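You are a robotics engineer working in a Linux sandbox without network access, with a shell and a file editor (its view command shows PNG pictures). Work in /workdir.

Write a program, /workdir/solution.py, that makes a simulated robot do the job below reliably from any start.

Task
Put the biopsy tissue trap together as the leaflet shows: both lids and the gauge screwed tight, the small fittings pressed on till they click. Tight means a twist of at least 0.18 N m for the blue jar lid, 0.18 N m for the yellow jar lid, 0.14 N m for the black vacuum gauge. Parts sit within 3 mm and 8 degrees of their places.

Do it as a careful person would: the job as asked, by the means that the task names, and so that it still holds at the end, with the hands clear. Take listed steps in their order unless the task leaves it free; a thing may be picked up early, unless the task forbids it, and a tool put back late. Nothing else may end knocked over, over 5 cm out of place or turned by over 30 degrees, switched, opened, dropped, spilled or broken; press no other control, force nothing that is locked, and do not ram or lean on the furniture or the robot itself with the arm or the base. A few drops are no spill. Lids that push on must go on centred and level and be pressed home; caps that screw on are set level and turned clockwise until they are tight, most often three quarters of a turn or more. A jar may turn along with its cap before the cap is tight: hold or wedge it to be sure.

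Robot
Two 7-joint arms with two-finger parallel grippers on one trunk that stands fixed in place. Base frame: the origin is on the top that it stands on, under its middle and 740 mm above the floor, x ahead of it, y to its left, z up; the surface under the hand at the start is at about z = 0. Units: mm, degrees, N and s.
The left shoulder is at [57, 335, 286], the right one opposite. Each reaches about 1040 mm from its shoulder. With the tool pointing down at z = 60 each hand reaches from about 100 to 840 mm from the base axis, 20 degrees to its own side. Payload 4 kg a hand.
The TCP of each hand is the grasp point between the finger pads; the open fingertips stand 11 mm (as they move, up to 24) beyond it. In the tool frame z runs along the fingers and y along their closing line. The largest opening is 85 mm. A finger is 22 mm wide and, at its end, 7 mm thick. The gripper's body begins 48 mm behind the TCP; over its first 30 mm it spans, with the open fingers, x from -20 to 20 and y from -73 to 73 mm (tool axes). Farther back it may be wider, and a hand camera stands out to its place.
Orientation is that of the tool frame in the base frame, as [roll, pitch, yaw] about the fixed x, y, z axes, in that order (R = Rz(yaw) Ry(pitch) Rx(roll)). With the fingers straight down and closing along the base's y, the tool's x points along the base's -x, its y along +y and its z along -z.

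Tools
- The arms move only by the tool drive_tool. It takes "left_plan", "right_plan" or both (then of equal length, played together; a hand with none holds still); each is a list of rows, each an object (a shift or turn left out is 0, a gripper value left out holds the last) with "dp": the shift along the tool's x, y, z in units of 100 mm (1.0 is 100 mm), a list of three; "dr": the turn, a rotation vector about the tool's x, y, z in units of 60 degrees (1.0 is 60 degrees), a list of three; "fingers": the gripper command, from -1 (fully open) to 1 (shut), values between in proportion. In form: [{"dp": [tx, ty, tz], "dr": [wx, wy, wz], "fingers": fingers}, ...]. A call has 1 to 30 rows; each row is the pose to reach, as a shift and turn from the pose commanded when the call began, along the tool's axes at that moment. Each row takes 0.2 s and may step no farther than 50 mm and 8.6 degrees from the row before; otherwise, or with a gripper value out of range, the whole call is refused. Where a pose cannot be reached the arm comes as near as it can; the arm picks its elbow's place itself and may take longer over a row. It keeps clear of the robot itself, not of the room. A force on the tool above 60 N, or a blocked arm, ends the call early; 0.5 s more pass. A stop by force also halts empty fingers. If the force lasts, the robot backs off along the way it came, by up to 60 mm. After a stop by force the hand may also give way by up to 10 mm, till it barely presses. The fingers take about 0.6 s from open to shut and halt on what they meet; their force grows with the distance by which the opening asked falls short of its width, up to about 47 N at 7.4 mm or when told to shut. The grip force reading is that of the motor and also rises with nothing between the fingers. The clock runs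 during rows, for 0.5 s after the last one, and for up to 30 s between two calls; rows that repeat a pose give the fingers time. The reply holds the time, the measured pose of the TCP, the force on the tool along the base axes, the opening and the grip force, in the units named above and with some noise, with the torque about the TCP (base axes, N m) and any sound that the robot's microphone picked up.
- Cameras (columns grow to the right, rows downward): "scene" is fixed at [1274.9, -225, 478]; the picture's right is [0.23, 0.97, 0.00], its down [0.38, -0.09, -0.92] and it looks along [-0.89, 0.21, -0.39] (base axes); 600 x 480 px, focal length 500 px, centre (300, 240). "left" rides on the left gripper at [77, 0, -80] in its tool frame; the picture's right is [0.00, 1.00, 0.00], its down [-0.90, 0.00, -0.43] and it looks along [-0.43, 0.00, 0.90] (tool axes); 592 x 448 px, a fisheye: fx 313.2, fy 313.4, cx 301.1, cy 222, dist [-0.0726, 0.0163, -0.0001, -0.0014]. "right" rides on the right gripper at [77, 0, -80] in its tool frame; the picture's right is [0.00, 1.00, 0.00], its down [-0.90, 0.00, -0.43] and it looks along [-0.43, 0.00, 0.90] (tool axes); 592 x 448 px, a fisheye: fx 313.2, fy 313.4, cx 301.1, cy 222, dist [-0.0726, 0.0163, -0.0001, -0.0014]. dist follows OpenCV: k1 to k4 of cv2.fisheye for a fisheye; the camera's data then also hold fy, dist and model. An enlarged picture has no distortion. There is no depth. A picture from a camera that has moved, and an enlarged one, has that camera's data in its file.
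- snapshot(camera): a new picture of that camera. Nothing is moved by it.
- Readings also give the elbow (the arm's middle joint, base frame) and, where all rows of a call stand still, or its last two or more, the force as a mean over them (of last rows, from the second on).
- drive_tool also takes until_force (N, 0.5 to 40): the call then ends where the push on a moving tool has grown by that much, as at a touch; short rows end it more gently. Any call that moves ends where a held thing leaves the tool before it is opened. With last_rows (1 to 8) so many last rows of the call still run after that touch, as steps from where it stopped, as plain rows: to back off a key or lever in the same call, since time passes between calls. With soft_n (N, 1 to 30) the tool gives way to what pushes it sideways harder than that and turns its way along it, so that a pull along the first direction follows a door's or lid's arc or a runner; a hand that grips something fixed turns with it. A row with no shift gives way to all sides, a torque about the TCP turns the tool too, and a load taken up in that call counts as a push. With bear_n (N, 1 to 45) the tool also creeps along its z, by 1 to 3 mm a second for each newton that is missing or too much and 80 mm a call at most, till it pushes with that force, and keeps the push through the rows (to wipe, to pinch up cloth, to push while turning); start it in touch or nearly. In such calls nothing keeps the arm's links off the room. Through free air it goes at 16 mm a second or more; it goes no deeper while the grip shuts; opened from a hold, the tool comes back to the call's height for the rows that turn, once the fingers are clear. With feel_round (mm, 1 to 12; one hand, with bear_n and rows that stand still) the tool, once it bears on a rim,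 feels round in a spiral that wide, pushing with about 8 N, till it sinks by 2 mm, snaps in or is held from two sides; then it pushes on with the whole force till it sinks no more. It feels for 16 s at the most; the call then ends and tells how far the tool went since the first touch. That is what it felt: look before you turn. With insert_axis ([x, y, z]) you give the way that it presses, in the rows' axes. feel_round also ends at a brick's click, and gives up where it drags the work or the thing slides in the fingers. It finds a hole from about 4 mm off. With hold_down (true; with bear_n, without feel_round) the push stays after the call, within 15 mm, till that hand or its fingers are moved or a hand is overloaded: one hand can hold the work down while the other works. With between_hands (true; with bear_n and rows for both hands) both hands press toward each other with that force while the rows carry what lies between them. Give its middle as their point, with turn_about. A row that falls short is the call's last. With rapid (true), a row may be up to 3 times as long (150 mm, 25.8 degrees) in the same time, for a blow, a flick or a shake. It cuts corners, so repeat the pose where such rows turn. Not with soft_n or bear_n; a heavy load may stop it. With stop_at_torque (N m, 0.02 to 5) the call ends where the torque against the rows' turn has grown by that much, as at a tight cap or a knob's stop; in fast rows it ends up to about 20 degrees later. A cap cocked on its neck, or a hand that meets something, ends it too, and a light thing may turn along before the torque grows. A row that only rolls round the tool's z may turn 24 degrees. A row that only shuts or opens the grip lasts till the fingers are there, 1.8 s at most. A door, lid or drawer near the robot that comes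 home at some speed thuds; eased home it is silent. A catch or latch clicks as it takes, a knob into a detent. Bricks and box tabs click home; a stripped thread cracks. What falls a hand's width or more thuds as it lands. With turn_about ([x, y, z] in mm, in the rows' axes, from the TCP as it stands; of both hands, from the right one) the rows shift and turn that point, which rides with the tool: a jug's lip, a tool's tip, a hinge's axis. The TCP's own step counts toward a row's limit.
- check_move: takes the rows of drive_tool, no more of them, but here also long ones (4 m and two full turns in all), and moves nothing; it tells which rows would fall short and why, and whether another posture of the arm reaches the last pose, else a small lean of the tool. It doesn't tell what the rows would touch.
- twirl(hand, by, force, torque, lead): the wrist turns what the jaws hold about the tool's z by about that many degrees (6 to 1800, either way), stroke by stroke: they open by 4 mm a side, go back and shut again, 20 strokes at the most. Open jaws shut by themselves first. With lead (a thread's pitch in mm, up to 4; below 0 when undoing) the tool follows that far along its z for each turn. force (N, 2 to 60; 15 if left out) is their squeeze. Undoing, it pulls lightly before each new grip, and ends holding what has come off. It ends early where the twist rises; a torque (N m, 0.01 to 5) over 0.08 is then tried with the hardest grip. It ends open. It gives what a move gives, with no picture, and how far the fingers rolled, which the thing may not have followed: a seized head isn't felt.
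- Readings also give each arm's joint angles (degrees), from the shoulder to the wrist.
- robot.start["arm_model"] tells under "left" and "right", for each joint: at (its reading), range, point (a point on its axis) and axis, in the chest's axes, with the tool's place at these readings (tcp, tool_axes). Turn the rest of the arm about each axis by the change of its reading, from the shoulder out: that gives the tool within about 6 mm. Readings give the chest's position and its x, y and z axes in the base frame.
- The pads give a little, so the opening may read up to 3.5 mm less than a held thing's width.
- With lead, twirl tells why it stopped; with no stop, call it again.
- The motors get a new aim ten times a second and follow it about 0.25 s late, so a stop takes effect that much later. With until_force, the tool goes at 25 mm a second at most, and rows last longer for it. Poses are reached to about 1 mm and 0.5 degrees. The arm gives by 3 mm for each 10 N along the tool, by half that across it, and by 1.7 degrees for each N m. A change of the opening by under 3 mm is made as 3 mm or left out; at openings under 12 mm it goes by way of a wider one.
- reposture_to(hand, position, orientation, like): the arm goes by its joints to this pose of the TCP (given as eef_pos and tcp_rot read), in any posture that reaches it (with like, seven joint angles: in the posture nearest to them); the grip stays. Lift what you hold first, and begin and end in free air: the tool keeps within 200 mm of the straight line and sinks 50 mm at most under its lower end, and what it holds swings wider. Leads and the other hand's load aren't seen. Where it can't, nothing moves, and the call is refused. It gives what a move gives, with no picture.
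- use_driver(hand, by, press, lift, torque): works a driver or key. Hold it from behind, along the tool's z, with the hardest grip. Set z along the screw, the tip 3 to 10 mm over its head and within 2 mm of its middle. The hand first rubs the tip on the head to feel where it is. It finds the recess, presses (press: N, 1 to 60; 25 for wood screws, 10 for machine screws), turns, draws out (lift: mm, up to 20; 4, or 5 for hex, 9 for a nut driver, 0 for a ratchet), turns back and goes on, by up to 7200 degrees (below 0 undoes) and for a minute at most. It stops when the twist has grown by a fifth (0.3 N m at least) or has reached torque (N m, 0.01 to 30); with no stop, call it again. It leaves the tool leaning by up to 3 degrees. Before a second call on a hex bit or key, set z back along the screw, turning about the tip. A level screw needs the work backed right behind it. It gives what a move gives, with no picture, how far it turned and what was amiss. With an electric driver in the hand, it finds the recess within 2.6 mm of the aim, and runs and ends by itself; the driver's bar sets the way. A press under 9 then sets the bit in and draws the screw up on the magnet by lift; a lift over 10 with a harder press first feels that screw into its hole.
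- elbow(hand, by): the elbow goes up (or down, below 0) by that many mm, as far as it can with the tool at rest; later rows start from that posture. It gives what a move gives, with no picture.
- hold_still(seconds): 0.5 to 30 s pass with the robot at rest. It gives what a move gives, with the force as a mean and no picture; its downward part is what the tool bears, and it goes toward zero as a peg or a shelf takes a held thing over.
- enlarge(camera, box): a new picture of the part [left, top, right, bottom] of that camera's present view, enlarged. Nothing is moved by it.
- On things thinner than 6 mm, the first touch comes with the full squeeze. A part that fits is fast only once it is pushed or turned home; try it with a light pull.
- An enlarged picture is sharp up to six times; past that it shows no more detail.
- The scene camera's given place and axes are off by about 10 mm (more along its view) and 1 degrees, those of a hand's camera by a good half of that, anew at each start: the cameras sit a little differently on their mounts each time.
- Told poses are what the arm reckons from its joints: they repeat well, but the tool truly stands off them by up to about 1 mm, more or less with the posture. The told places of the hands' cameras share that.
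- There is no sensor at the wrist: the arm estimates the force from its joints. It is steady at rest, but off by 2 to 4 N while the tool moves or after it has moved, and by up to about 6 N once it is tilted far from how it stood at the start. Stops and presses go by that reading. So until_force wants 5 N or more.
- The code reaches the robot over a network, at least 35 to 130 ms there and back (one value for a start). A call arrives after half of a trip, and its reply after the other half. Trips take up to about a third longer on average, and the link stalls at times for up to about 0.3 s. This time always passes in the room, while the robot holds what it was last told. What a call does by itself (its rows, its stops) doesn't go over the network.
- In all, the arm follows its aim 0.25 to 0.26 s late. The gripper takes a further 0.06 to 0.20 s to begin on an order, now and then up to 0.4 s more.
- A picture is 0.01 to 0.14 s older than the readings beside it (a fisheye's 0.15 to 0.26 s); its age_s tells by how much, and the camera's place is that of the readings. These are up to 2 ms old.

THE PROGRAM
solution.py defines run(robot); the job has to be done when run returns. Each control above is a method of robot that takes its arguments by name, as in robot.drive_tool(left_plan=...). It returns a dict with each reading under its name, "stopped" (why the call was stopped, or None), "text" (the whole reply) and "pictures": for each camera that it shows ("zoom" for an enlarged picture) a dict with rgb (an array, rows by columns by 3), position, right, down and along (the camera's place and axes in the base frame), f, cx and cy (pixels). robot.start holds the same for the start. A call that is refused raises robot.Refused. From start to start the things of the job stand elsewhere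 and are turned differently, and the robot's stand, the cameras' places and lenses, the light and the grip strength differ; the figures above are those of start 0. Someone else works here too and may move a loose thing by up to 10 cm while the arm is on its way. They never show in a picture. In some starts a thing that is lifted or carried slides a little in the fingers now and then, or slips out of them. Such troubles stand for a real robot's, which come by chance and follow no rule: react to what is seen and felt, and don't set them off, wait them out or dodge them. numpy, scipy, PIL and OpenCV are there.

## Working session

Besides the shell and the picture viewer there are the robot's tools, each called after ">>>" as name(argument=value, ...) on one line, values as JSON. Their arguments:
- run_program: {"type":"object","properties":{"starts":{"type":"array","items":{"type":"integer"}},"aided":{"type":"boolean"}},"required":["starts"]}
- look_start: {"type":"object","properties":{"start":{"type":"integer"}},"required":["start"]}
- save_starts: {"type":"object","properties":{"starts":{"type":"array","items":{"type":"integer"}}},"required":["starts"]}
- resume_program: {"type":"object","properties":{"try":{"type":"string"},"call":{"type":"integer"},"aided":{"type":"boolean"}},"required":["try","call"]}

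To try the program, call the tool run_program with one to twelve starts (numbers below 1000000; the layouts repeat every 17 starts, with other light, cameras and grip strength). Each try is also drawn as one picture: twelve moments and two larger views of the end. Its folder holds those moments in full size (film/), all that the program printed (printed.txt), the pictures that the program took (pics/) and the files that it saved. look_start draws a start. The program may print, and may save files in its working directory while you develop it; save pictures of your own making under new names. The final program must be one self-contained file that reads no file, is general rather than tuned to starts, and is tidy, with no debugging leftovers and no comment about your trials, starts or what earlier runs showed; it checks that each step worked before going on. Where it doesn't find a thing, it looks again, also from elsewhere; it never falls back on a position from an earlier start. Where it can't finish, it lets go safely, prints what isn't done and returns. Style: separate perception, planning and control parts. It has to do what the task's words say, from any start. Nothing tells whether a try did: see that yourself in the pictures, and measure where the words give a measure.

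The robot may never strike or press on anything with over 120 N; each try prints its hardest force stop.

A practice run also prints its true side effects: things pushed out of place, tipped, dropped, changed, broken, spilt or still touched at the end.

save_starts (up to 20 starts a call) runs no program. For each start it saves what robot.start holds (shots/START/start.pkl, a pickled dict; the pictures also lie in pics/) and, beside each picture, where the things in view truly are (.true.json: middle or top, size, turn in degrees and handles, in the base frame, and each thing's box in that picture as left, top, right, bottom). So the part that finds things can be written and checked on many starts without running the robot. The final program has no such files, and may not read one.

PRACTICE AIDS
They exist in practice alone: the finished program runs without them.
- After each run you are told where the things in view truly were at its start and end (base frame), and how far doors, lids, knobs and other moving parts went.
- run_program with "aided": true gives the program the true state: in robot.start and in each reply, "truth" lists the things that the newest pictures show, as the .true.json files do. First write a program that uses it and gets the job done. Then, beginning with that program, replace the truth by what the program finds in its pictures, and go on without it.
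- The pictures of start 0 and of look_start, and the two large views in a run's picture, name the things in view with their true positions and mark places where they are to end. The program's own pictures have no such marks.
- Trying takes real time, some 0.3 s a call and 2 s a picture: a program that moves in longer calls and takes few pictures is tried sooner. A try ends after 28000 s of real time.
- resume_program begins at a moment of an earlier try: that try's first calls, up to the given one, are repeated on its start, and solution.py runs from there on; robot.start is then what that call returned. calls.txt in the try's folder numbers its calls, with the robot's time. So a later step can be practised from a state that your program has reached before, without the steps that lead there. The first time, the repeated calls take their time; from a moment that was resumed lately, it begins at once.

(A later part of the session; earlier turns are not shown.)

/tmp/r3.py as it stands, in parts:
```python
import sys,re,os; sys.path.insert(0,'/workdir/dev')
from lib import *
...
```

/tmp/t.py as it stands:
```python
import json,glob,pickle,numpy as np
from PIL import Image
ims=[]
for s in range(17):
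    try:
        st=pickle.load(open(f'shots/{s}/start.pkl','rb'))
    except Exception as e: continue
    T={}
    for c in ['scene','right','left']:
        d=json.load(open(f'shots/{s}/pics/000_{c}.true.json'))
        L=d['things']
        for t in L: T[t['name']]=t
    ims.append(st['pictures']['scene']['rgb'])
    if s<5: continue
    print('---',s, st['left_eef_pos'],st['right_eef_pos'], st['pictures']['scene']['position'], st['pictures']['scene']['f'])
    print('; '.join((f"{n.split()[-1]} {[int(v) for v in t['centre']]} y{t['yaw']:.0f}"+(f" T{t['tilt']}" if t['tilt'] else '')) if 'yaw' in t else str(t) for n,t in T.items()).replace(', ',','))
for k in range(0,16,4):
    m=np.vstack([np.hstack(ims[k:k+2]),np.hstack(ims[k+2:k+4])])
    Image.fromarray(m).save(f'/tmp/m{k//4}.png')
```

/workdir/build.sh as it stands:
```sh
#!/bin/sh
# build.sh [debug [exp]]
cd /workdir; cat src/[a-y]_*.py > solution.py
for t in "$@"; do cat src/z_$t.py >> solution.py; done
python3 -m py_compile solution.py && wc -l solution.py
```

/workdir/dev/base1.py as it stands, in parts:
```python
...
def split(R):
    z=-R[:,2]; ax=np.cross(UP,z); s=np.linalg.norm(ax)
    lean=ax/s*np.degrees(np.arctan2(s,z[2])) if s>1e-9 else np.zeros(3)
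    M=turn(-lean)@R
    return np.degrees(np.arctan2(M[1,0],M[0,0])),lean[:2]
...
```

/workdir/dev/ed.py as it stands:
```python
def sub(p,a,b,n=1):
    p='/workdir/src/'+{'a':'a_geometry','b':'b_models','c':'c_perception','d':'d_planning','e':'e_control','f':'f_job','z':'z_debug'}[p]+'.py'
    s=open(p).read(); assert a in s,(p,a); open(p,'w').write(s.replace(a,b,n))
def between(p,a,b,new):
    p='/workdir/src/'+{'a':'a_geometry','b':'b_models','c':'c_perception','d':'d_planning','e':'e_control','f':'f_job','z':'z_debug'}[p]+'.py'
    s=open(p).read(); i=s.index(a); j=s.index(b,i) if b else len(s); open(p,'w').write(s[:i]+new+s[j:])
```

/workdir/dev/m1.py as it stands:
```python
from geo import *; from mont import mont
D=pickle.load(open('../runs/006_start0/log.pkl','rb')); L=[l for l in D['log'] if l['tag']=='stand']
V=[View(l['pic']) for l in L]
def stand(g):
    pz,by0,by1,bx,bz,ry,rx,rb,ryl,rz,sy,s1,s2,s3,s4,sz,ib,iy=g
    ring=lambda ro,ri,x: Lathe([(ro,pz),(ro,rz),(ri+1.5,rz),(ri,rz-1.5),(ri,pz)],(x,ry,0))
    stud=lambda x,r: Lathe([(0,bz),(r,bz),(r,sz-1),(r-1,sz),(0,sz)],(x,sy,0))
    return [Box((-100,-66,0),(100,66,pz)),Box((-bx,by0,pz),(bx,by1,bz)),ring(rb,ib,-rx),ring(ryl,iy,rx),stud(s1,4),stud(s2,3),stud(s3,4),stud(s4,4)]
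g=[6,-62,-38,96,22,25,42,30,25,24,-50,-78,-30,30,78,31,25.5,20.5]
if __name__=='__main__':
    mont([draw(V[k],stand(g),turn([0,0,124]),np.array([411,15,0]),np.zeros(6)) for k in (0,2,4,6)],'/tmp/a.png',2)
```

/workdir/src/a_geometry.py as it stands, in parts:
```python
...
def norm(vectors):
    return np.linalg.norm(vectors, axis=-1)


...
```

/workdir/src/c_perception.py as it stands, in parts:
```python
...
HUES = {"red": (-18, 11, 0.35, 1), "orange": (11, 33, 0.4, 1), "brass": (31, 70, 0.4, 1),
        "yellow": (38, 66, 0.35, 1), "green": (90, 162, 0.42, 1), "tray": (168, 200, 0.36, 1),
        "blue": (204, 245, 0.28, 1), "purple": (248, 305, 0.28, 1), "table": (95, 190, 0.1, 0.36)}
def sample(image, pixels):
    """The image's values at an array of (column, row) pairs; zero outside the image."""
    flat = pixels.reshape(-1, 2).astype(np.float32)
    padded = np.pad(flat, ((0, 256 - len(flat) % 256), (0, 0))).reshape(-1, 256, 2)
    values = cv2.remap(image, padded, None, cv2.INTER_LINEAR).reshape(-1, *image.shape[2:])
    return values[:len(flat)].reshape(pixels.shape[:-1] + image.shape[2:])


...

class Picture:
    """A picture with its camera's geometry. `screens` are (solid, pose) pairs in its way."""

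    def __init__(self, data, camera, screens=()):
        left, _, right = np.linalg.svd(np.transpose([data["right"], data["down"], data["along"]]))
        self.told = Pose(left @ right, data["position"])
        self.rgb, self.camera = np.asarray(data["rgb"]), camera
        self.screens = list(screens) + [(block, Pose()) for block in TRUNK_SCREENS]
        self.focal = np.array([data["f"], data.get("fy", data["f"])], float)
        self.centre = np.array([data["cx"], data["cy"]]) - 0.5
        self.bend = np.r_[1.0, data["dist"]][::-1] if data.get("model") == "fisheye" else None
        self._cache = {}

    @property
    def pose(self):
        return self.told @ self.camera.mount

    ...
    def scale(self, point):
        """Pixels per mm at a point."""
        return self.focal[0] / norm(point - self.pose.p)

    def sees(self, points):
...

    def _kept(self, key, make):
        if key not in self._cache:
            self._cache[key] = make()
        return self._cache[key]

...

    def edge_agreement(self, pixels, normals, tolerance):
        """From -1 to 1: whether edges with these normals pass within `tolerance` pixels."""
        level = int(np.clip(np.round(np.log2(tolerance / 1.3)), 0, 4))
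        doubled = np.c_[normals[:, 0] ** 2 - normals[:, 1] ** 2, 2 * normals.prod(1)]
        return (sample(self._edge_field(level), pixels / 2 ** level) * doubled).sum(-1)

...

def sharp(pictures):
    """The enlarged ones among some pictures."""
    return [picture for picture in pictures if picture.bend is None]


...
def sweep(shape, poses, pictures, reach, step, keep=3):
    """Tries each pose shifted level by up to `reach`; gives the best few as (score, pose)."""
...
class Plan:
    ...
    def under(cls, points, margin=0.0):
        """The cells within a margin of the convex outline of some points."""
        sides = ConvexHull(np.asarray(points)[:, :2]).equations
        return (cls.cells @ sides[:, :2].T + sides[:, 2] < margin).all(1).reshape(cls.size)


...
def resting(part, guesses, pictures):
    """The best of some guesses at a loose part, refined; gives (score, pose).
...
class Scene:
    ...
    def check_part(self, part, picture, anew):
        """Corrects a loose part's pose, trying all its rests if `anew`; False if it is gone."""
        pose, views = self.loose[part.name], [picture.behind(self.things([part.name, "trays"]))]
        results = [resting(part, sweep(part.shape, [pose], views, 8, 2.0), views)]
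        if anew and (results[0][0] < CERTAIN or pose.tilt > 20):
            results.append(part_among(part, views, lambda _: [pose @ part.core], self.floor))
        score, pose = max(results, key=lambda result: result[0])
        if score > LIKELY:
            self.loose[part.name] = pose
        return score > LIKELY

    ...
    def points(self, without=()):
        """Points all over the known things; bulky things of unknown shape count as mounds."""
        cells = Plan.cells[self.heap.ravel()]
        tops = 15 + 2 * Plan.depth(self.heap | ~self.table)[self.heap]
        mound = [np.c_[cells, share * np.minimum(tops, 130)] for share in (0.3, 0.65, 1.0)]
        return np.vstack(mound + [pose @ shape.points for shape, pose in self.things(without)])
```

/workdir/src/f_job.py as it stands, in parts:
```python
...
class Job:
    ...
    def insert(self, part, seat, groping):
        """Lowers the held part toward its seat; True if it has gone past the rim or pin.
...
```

View /workdir/runs/035_start55/o0398_look_check_valve.jpg

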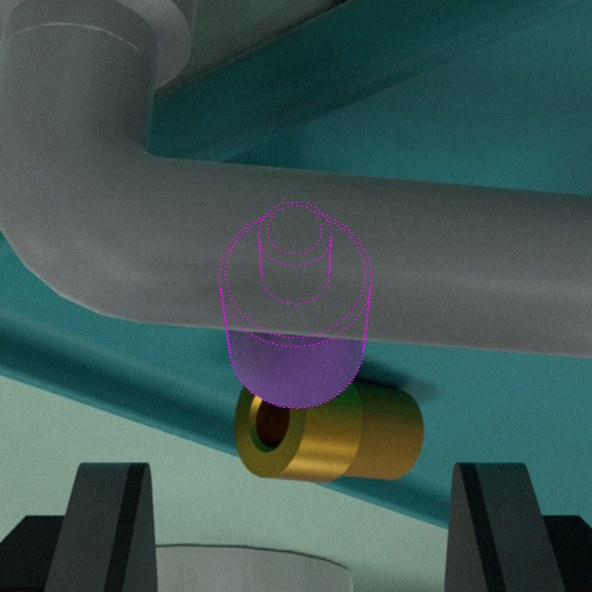

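```bash
cd /workdir && cat > /tmp/e11.py <<'EOF'
import sys; sys.path.insert(0,'/workdir/dev')
from ed import *
sub('c','''        results = [resting(part, sweep(part.shape, [pose], views, 8, 2.0), views)]
''','''        if not anew and views[0].sees(pose @ part.shape.points[::9]).mean() < 0.3:
            return True
        results = [resting(part, sweep(part.shape, [pose], views, 8, 2.0), views)]
''')
EOF
python3 /tmp/e11.py && ./build.sh debug && awk 'length>100 {print FILENAME":"FNR": "$0}' src/[a-f]_*.py; python3 /tmp/r3.py 035_start55; df -h /workdir | tail -1; du -sh runs
```

```text
2467 solution.py
035_start55 | jar 0.61 | jar 0.54 | jar 0.78 | jar 0.67 | bask 0.84 | bask 0.90/0.03 | cage 0.95 | cage 0.81 | floa 0.94 | floa 0.95 | lid 0.89 | lid 0.88 | lid 0.92 | lid 0.88 | valv 0.73 | valv 0.01 | filt 0.66 | filt 0.63 | gaug 0.99 | gaug 0.98 | barb 0.83 | barb 0.61 | knob 0.91 | knob 0.90 | sile 0.63 | sile 0.66
/dev/vda        252G  4.5G   77G   6% /
3.0G	runs
```

>>> run_program(starts=[59,60,61,62,63,64,65,66,67,68,72,75], aided=true)

```text
start 59: the program did not end by itself; ended at 150 s after 81 calls; force stops 0; side effects: none; picture: runs/036_start59/film.png
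truly, at the start (base frame, mm): trap stand middle [441.0, 47.0, 16.0], turned -104.0 degrees; collecting jar middle [546.0, -278.0, 39.0], turned 134.0 degrees; overflow jar middle [477.0, -205.0, 32.0], turned 134.0 degrees; green tissue basket middle [610.0, -217.0, 42.0], turned 134.0 degrees; white float cage middle [516.0, -162.0, 35.0], turned 132.0 degrees; orange float middle [195.0, 45.0, 18.0], turned 135.0 degrees; grey link pipe middle [279.0, 299.0, 23.0], turned -29.0 degrees; blue jar lid middle [677.0, -153.0, 20.0], turned 134.0 degrees; yellow jar lid middle [594.0, -50.0, 20.0], turned 170.0 degrees; purple check valve middle [127.0, 42.0, 9.0], turned 129.0 degrees; white air filter middle [102.0, 139.0, 28.0], turned 135.0 degrees; silver hose barb middle [283.0, 156.0, 20.0], turned 135.0 degrees; black vacuum gauge middle [233.0, 106.0, 17.0], turned 135.0 degrees; red regulator knob middle [201.0, 155.0, 13.0], turned -169.0 degrees; brass silencer middle [147.0, 124.0, 13.0], turned 137.0 degrees; trap leaflet middle [215.0, -234.0, 133.0], turned 130.0 degrees
truly, at the end (base frame, mm): trap stand middle [441.0, 47.0, 16.0], turned -104.0 degrees; collecting jar middle [546.0, -278.0, 39.0], turned 134.0 degrees; overflow jar middle [477.0, -205.0, 32.0], turned 134.0 degrees; green tissue basket middle [610.0, -217.0, 42.0], turned 134.0 degrees; white float cage middle [516.0, -162.0, 35.0], turned 132.0 degrees; orange float middle [195.0, 45.0, 18.0], turned 135.0 degrees; grey link pipe middle [279.0, 299.0, 23.0], turned -29.0 degrees; blue jar lid middle [677.0, -153.0, 20.0], turned 134.0 degrees; yellow jar lid middle [594.0, -50.0, 20.0], turned 170.0 degrees; purple check valve middle [127.0, 42.0, 9.0], turned 129.0 degrees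; white air filter middle [102.0, 139.0, 28.0], turned 135.0 degrees; silver hose barb middle [283.0, 156.0, 20.0], turned 135.0 degrees; black vacuum gauge middle [233.0, 106.0, 17.0], turned 135.0 degrees; red regulator knob middle [201.0, 155.0, 13.0], turned -169.0 degrees; brass silencer middle [147.0, 124.0, 13.0], turned 137.0 degrees; trap fittings tray middle [219.0, 163.0, 6.0], turned 135.0 degrees
solution.py:725: RuntimeWarning: overflow encountered in multiply
  return cls.CELL * cv2.distanceTransform(mask.astype(np.uint8), cv2.DIST_L2, 3)

start 60: the program did not end by itself; ended at 143 s after 81 calls; force stops 0; side effects: none; picture: runs/036_start60/film.png
truly, at the start (base frame, mm): trap stand middle [436.0, 17.0, 16.0], turned 72.0 degrees; collecting jar middle [578.0, -256.0, 39.0], turned 135.0 degrees; overflow jar middle [508.0, -185.0, 32.0], turned 135.0 degrees; green tissue basket middle [641.0, -194.0, 42.0], turned 135.0 degrees; white float cage middle [534.0, -136.0, 35.0], turned -39.0 degrees; orange float middle [231.0, 81.0, 18.0], turned 135.0 degrees; grey link pipe middle [287.0, 259.0, 24.0], turned 85.0 degrees; blue jar lid middle [706.0, -129.0, 20.0], turned 135.0 degrees; yellow jar lid middle [622.0, -37.0, 20.0], turned 169.0 degrees; purple check valve middle [224.0, 211.0, 13.0], turned 4.0 degrees; white air filter middle [61.0, 154.0, 18.0], turned 43.0 degrees; silver hose barb middle [318.0, 191.0, 20.0], turned 135.0 degrees; black vacuum gauge middle [269.0, 141.0, 17.0], turned 135.0 degrees; red regulator knob middle [264.0, 337.0, 13.0], turned -137.0 degrees; brass silencer middle [191.0, 160.0, 13.0], turned -148.0 degrees; trap jar tray middle [608.0, -155.0, 6.0], turned 135.0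 degrees
truly, at the end (base frame, mm): trap stand middle [436.0, 17.0, 16.0], turned 72.0 degrees; collecting jar middle [578.0, -256.0, 39.0], turned 135.0 degrees; overflow jar middle [508.0, -185.0, 32.0], turned 135.0 degrees; green tissue basket middle [641.0, -194.0, 42.0], turned 135.0 degrees; white float cage middle [534.0, -136.0, 35.0], turned -39.0 degrees; orange float middle [231.0, 81.0, 18.0], turned 135.0 degrees; grey link pipe middle [287.0, 259.0, 24.0], turned 85.0 degrees; blue jar lid middle [706.0, -129.0, 20.0], turned 135.0 degrees; yellow jar lid middle [622.0, -37.0, 20.0], turned 169.0 degrees; purple check valve middle [224.0, 211.0, 13.0], turned 4.0 degrees; white air filter middle [61.0, 154.0, 18.0], turned 43.0 degrees; silver hose barb middle [318.0, 191.0, 20.0], turned 135.0 degrees; black vacuum gauge middle [269.0, 141.0, 17.0], turned 135.0 degrees; red regulator knob middle [264.0, 337.0, 13.0], turned -137.0 degrees; brass silencer middle [191.0, 160.0, 13.0], turned -148.0 degrees; trap jar tray middle [608.0, -155.0, 6.0], turned 135.0 degrees
solution.py:725: RuntimeWarning: overflow encountered in multiply
  return cls.CELL * cv2.distanceTransform(mask.astype(np.uint8), cv2.DIST_L2, 3)

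start 61: the program did not end by itself; ended at 146 s after 81 calls; force stops 0; side effects: none; picture: runs/036_start61/film.png
truly, at the start (base frame, mm): trap stand middle [437.0, 33.0, 16.0], turned 70.0 degrees; collecting jar middle [574.0, -256.0, 39.0], turned 134.0 degrees; overflow jar middle [504.0, -184.0, 32.0], turned 134.0 degrees; green tissue basket middle [637.0, -195.0, 42.0], turned 134.0 degrees; white float cage middle [573.0, -102.0, 35.0], turned -41.0 degrees; orange float middle [231.0, 81.0, 18.0], turned 135.0 degrees; grey link pipe middle [305.0, 340.0, 23.0], turned -102.0 degrees; blue jar lid middle [703.0, -131.0, 20.0], turned 134.0 degrees; yellow jar lid middle [634.0, -59.0, 20.0], turned 134.0 degrees; purple check valve middle [181.0, 241.0, 13.0], turned 24.0 degrees; white air filter middle [80.0, 127.0, 18.0], turned 71.0 degrees; silver hose barb middle [318.0, 191.0, 20.0], turned 135.0 degrees; black vacuum gauge middle [269.0, 141.0, 17.0], turned 135.0 degrees; red regulator knob middle [344.0, 284.0, 13.0], turned -165.0 degrees; brass silencer middle [284.0, 204.0, 13.0], turned -85.0 degrees; trap leaflet middle [252.0, -182.0, 133.0], turned 137.0 degrees
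truly, at the end (base frame, mm): trap stand middle [437.0, 33.0, 16.0], turned 70.0 degrees; collecting jar middle [574.0, -256.0, 39.0], turned 134.0 degrees; overflow jar middle [504.0, -184.0, 32.0], turned 134.0 degrees; green tissue basket middle [637.0, -195.0, 42.0], turned 134.0 degrees; white float cage middle [573.0, -102.0, 35.0], turned -41.0 degrees; orange float middle [231.0, 81.0, 18.0], turned 135.0 degrees; grey link pipe middle [305.0, 340.0, 23.0], turned -102.0 degrees; blue jar lid middle [703.0, -131.0, 20.0], turned 134.0 degrees; yellow jar lid middle [634.0, -59.0, 20.0], turned 134.0 degrees; purple check valve middle [181.0, 241.0, 13.0], turned 24.0 degrees; white air filter middle [80.0, 127.0, 18.0], turned 71.0 degrees; silver hose barb middle [318.0, 191.0, 20.0], turned 135.0 degrees; black vacuum gauge middle [269.0, 141.0, 17.0], turned 135.0 degrees; red regulator knob middle [344.0, 284.0, 13.0], turned -165.0 degrees; brass silencer middle [284.0, 204.0, 13.0], turned -85.0 degrees; trap jar tray middle [605.0, -156.0, 6.0], turned 134.0 degrees
solution.py:725: RuntimeWarning: overflow encountered in multiply
  return cls.CELL * cv2.distanceTransform(mask.astype(np.uint8), cv2.DIST_L2, 3)

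start 62: the program did not end by itself; ended at 146 s after 80 calls; force stops 0; side effects: none; picture: runs/036_start62/film.png
truly, at the start (base frame, mm): trap stand middle [355.0, -42.0, 16.0], turned 63.0 degrees; collecting jar middle [543.0, -291.0, 39.0], turned 135.0 degrees; overflow jar middle [472.0, -221.0, 32.0], turned 135.0 degrees; green tissue basket middle [605.0, -229.0, 42.0], turned 135.0 degrees; white float cage middle [573.0, -88.0, 35.0], turned -163.0 degrees; orange float middle [195.0, 45.0, 18.0], turned 135.0 degrees; grey link pipe middle [248.0, 314.0, 23.0], turned 71.0 degrees; blue jar lid middle [670.0, -164.0, 20.0], turned 135.0 degrees; yellow jar lid middle [506.0, 32.0, 16.0], turned 38.0 degrees; purple check valve middle [99.0, 32.0, 9.0], turned -65.0 degrees; white air filter middle [123.0, 115.0, 22.0], turned 55.0 degrees; silver hose barb middle [283.0, 156.0, 20.0], turned 135.0 degrees; black vacuum gauge middle [233.0, 106.0, 17.0], turned 135.0 degrees; red regulator knob middle [203.0, 175.0, 13.0], turned 64.0 degrees; brass silencer middle [62.0, 66.0, 9.0], turned -87.0 degrees; trap leaflet middle [200.0, -216.0, 133.0], turned 133.0 degrees
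truly, at the end (base frame, mm): trap stand middle [355.0, -42.0, 16.0], turned 63.0 degrees; collecting jar middle [543.0, -291.0, 39.0], turned 135.0 degrees; overflow jar middle [472.0, -221.0, 32.0], turned 135.0 degrees; green tissue basket middle [605.0, -229.0, 42.0], turned 135.0 degrees; white float cage middle [573.0, -88.0, 35.0], turned -163.0 degrees; orange float middle [195.0, 45.0, 18.0], turned 135.0 degrees; grey link pipe middle [248.0, 314.0, 23.0], turned 71.0 degrees; blue jar lid middle [670.0, -164.0, 20.0], turned 135.0 degrees; yellow jar lid middle [506.0, 32.0, 16.0], turned 38.0 degrees; purple check valve middle [99.0, 32.0, 9.0], turned -65.0 degrees; white air filter middle [123.0, 115.0, 22.0], turned 55.0 degrees; silver hose barb middle [283.0, 156.0, 20.0], turned 135.0 degrees; black vacuum gauge middle [233.0, 106.0, 17.0], turned 135.0 degrees; red regulator knob middle [203.0, 175.0, 13.0], turned 64.0 degrees; brass silencer middle [62.0, 66.0, 9.0], turned -87.0 degrees; trap leaflet middle [200.0, -216.0, 133.0], turned 133.0 degrees
solution.py:725: RuntimeWarning: overflow encountered in multiply
  return cls.CELL * cv2.distanceTransform(mask.astype(np.uint8), cv2.DIST_L2, 3)

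start 63: the simulator could not run this start; take another

start 64: the simulator could not run this start; take another

start 65: the simulator could not run this start; take another

start 66: the simulator could not run this start; take another

start 67: the simulator could not run this start; take another

start 68: the simulator could not run this start; take another

start 72: the simulator could not run this start; take another

start 75: the simulator could not run this start; take another
```

```bash
cd /workdir; for s in 59 60 61 62; do tail -3 runs/036_start$s/log.txt | cut -c1-200; cat runs/036_start$s/printed.txt | tail -5; ls runs/036_start$s | tr '\n' ' '; echo; done; ls runs | tail; free -m; ps aux --sort=-%mem | head -5 | cut -c1-200; dmesg 2>/dev/null | tail -5
```

```text
[81 149] read_part yellow lid None [593.8 -49.6   4. ] err [-0.2  0.4 -0.5] tilt 0.0/0
[81 149] read_part check valve None [136.8  29.3   9. ] err [-0.8 -0.  -0. ] tilt 90.0/90
[81 149] read_part float None [194.6  44.5   4. ] err [-0.4 -0.5  0. ] tilt 0.0/0
solution.py:725: RuntimeWarning: overflow encountered in multiply
  return cls.CELL * cv2.distanceTransform(mask.astype(np.uint8), cv2.DIST_L2, 3)
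calls.txt film film.png log.txt pics printed.txt solution.py 
[81 143] read_part check valve None [208.  210.1  13. ] err [ 0.5  0.5 -0. ] tilt 90.0/90
[81 143] read_part float None [230.8  80.8   4. ] err [-0.2 -0.2  0. ] tilt 0.0/0
[81 143] read_part silencer None [203.  167.1  14.1] err [ 0.   0.  -0.4] tilt 96.1/96
solution.py:725: RuntimeWarning: overflow encountered in multiply
  return cls.CELL * cv2.distanceTransform(mask.astype(np.uint8), cv2.DIST_L2, 3)
calls.txt film film.png log.txt pics printed.txt solution.py 
[81 146] read_part air filter None [ 72.2 104.4  18. ] err [-0.4 -0.3 -0. ] tilt 90.0/90
[81 146] read_part collecting jar None [ 573.8 -257.3    4. ] err [-0.2 -1.3 -0. ] tilt 0.0/0
[81 146] read_part overflow jar None [ 503.6 -185.     4. ] err [-0.4 -1.  -0. ] tilt 0.0/0
solution.py:725: RuntimeWarning: overflow encountered in multiply
  return cls.CELL * cv2.distanceTransform(mask.astype(np.uint8), cv2.DIST_L2, 3)
calls.txt film film.png log.txt pics printed.txt solution.py 
[80 146] read_part check valve None [91.7 47.   9. ] err [-0.4 -0.  -0. ] tilt 90.0/90
[80 146] read_part float None [195.3  45.4   4. ] err [0.3 0.4 0. ] tilt 0.0/0
[80 146] read_part silencer None [61.  80.3 10.1] err [-0.1  0.4 -0.4] tilt 96.1/96
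solution.py:725: RuntimeWarning: overflow encountered in multiply
  return cls.CELL * cv2.distanceTransform(mask.astype(np.uint8), cv2.DIST_L2, 3)
calls.txt film film.png log.txt pics printed.txt solution.py 
036_start61
036_start62
036_start63
036_start64
036_start65
036_start66
036_start67
036_start68
036_start72
036_start75
               total        used        free      shared  buff/cache   available
Mem:            3984         318        3726          13         126        3666
Swap:              0           0           0
USER       PID %CPU %MEM    VSZ   RSS TTY      STAT START   TIME COMMAND
root         1  0.2  0.3  66260 14104 ?        S<Ll 11:27   1:44 /process_api --firecracker-init --addr 0.0.0.0:2024 --max-ws-buffer-size 32768 --block-local-connections --log-vsock-port 5002 --contro
agent    12470  0.0  0.1   7112  4212 ?        R    22:24   0:00 ps aux --sort=-%mem
agent      450  0.0  0.0   6128  3400 ?        Ss   11:27   0:00 bash /dev/fd/3
```

```bash
cd /workdir && for d in runs/036_start* runs/035_start*; do echo $d $(stat -c %y $d/solution.py | cut -c12-19) $(stat -c %y $d/pics/000_left.png | cut -c12-19) $(stat -c %y $d/log.txt | cut -c12-19) $(tail -1 $d/log.txt | cut -c1-50); done
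```

```text
runs/036_start59 22:06:58 00:00:00 22:13:06 [81 149] read_part float None [194.6 44.5 4. ]
runs/036_start60 22:07:17 00:00:00 22:13:46 [81 143] read_part silencer None [203. 167.1 14.
runs/036_start61 22:06:42 00:00:00 22:17:53 [81 146] read_part overflow jar None [ 503.6 -185.
runs/036_start62 22:06:42 00:00:00 22:11:10 [80 146] read_part silencer None [61. 80.3 10.1]
runs/036_start63 22:06:41 00:00:00 22:23:23 [81 149] read_part collecting jar None [ 590.5 -23
runs/036_start64 22:07:13 00:00:00 22:15:15 [81 146] read_part air filter None [152.3 184.
runs/036_start65 22:07:17 00:00:00 22:15:31 [81 146] read_part air filter None [163. 203.6 2
runs/036_start66 22:07:18 00:00:00 22:15:05 [81 144] read_part link pipe None [296.1 352.3 5
runs/036_start67 22:06:56 00:00:00 22:15:39 [81 149] read_part air filter None [207.1 254.1 2
runs/036_start68 22:06:59 00:00:00 22:23:49 [81 150] read_part collecting jar None [ 578.7 -25
runs/036_start72 22:06:43 00:00:00 22:15:34 [81 152] read_part air filter None [138.7 61. 1
runs/036_start75 22:06:59 00:00:00 22:23:24 [81 149] read_part air filter None [129.7 190.5 2
runs/035_start51 21:20:39 00:00:00 21:52:45 [820 1418] END undone ['air filter', 'link pipe',
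runs/035_start52 21:20:53 00:00:00 21:53:38 [859 1460] END undone [] real 1964
runs/035_start53 21:20:53 00:00:00 21:53:41 [840 1446] END undone [] real 1968
runs/035_start54 21:20:39 00:00:00 21:54:59 [826 1428] END undone [] real 2059
runs/035_start55 21:20:38 00:00:00 21:53:49 [832 1438] END undone [] real 1991
runs/035_start56 21:20:52 00:00:00 21:54:56 [838 1390] END undone [] real 2043
runs/035_start57 21:20:51 00:00:00 21:55:25 [818 1412] END undone [] real 2074
runs/035_start58 21:20:39 00:00:00 21:41:39 [554 970] END undone ['link pipe', 'vacuum gauge',
```

```bash
cd /workdir && rm -rf runs/036_start*/pics && cat > /tmp/e12.py <<'EOF'
import sys,re; sys.path.insert(0,'/workdir/dev')
from ed import *
p='/workdir/src/c_perception.py'; s=open(p).read()
a=s.index('    def _kept(self, key, make):'); b=s.index('    def edge_agreement('); c=s.index('def sharp(pictures):')
tail=s[b:c]
image='''class Image:
    """The pixels of a picture and the maps made from them; only the latest maps are kept."""

    def __init__(self, rgb, camera):
        self.rgb, self.camera = rgb, camera

    @lru_cache(64)
    def colour(self, name):
        """A mask, 0 or 255, of the pixels with that colour; for "", of those among curved edges."""
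        if not name:
            field = self._edge_field(0) * (norm(self._edge_field(0)) > 0.3)[..., None]
            mixed = (cv2.GaussianBlur(norm(field), (0, 0), 9)
                     - norm(cv2.GaussianBlur(field, (0, 0), 9)))
            return np.uint8(255 * np.clip(mixed / 0.2, 0, 1))
        if name == "other":
            return ~(self.colour("table") | self.colour("tray"))
        rgb = cv2.GaussianBlur(self.rgb.astype(np.float32), (0, 0), 0.8)
        rgb *= (self.camera.gain / 255).astype(np.float32)
        hue, saturation, value = cv2.split(cv2.cvtColor(rgb, cv2.COLOR_RGB2HSV))
        greenish = 1 - (rgb[..., 0] + rgb[..., 2]) / (2 * rgb[..., 1] + 1e-3) > 0.07
        if name == "grey":
            mask = ~greenish & (saturation < 0.27) & (value > 0.2)
        elif name == "black":
            mask = value < 0.25
        else:
            low, high, palest, deepest = HUES[name]
            mask = ((hue - low) % 360 < high - low) & (value > 0.08)
            mask &= (saturation >= palest) & (saturation <= deepest)
            mask &= greenish | (name != "table")
        return np.uint8(255) * mask

    @lru_cache(12)
    def _soft(self, level):
        """The smoothed picture, halved in size `level` times."""
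        if level:
            return cv2.pyrDown(self._soft(level - 1))
        return cv2.GaussianBlur(np.sqrt(self.rgb.astype(np.float32) / 255), (0, 0), 0.9)

    @lru_cache(22)
    def _edge_field(self, level):
        """Per pixel, the doubled angle of the edge as a vector no longer than one."""
        gx, gy = (cv2.Sobel(self._soft(level), cv2.CV_32F, *order, scale=1 / 8)
                  for order in ((1, 0), (0, 1)))
        xx, xy, yy = (sum(cv2.split(a * b)) for a, b in ((gx, gx), (gx, gy), (gy, gy)))
        return np.dstack([xx - yy, 2 * xy]) / (xx + yy + np.float32(0.011 ** 2))[..., None]

'''+tail
s=s[:a].rstrip()+'\n\n\n'+s[c:]
s=s.replace('class Picture:',image+'class Picture:')
s=s.replace('''        self._cache = {}
''','')
s=s.replace('''        self.rgb, self.camera = np.asarray(data["rgb"]), camera
''','''        self.rgb, self.camera = np.asarray(data["rgb"]), camera
        self.image = Image(self.rgb, camera)
''')
s=re.sub(r'picture\.(colour|edge_agreement|nearest_edges)\(',r'picture.image.\1(',s)
open(p,'w').write(s)
sub('c','''        sides = ConvexHull(np.asarray(points)[:, :2]).equations
        return (cls.cells @ sides[:, :2].T + sides[:, 2] < margin).all(1).reshape(cls.size)''','''        inside = np.arange(len(cls.cells))
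        for *normal, offset in ConvexHull(np.asarray(points)[:, :2]).equations:
            inside = inside[cls.cells[inside] @ normal + offset < margin]
        return np.bincount(inside, minlength=len(cls.cells)).reshape(cls.size) > 0''')
sub('c','return cls.CELL * cv2.distanceTransform(mask.astype(np.uint8), cv2.DIST_L2, 3)','return cls.CELL * cv2.distanceTransform(mask.astype(np.uint8), cv2.DIST_L2, 3).astype(float)')
sub('c','''        score = picture.image.edge_agreement(pixels, normals, tolerance * picture.scale(pose.p)).mean(1)
''','''        leeway = tolerance * picture.scale(pose.p)
        score = picture.image.edge_agreement(pixels, normals, leeway).mean(1)
''')
sub('c','''            votes[seen] += sum(sample(picture.image.colour(name), pixels) / 255.0 for name in colours)
''','''            for name in colours:
                votes[seen] += sample(picture.image.colour(name), pixels) / 255.0
''')
EOF
python3 /tmp/e12.py && ./build.sh debug && awk 'length>100 {print FILENAME":"FNR": "$0}' src/[a-f]_*.py; sed -i '$d' /tmp/m1.py; echo "print({n:(q.p.round().tolist(),round(q.tilt)) for n,q in sc.loose.items()})" >> /tmp/m1.py; python3 /tmp/m1.py 035_start58
```

```text
2471 solution.py
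import peak 101 now 101 0s
pictures peak 138 now 132 0s
stand peak 237 now 237 5s
calib peak 238 now 238 6s
furn peak 270 now 270 17s
tissue basket peak 270 now 270 18s
blue lid peak 274 now 274 19s
yellow lid peak 286 now 286 19s
check valve peak 286 now 286 21s
float peak 290 now 290 21s
silencer peak 290 now 290 24s
regulator knob peak 290 now 290 24s
float cage peak 290 now 290 25s
vacuum gauge peak 290 now 290 26s
link pipe peak 292 now 293 42s
air filter peak 292 now 293 48s
collecting jar peak 302 now 302 59s
overflow jar peak 302 now 302 66s
hose barb peak 302 now 302 72s
{'tissue basket': ([628.0, -187.0, 4.0], 0), 'blue lid': ([698.0, -128.0, 4.0], 0), 'yellow lid': ([634.0, -51.0, 4.0], 0), 'check valve': ([148.0, 93.0, 9.0], 90), 'float': ([237.0, 99.0, 4.0], 0), 'silencer': ([206.0, 210.0, 14.0], 96), 'regulator knob': ([157.0, 228.0, 4.0], 0), 'float cage': ([539.0, -94.0, 4.0], 0), 'vacuum gauge': ([273.0, 161.0, 4.0], 0), 'link pipe': ([283.0, 374.0, 4.0], 1), 'air filter': ([125.0, 196.0, 22.0], 90), 'collecting jar': ([560.0, -243.0, 4.0], 0), 'overflow jar': ([496.0, -166.0, 4.0], 0), 'hose barb': ([320.0, 212.0, 4.0], 0)}
```

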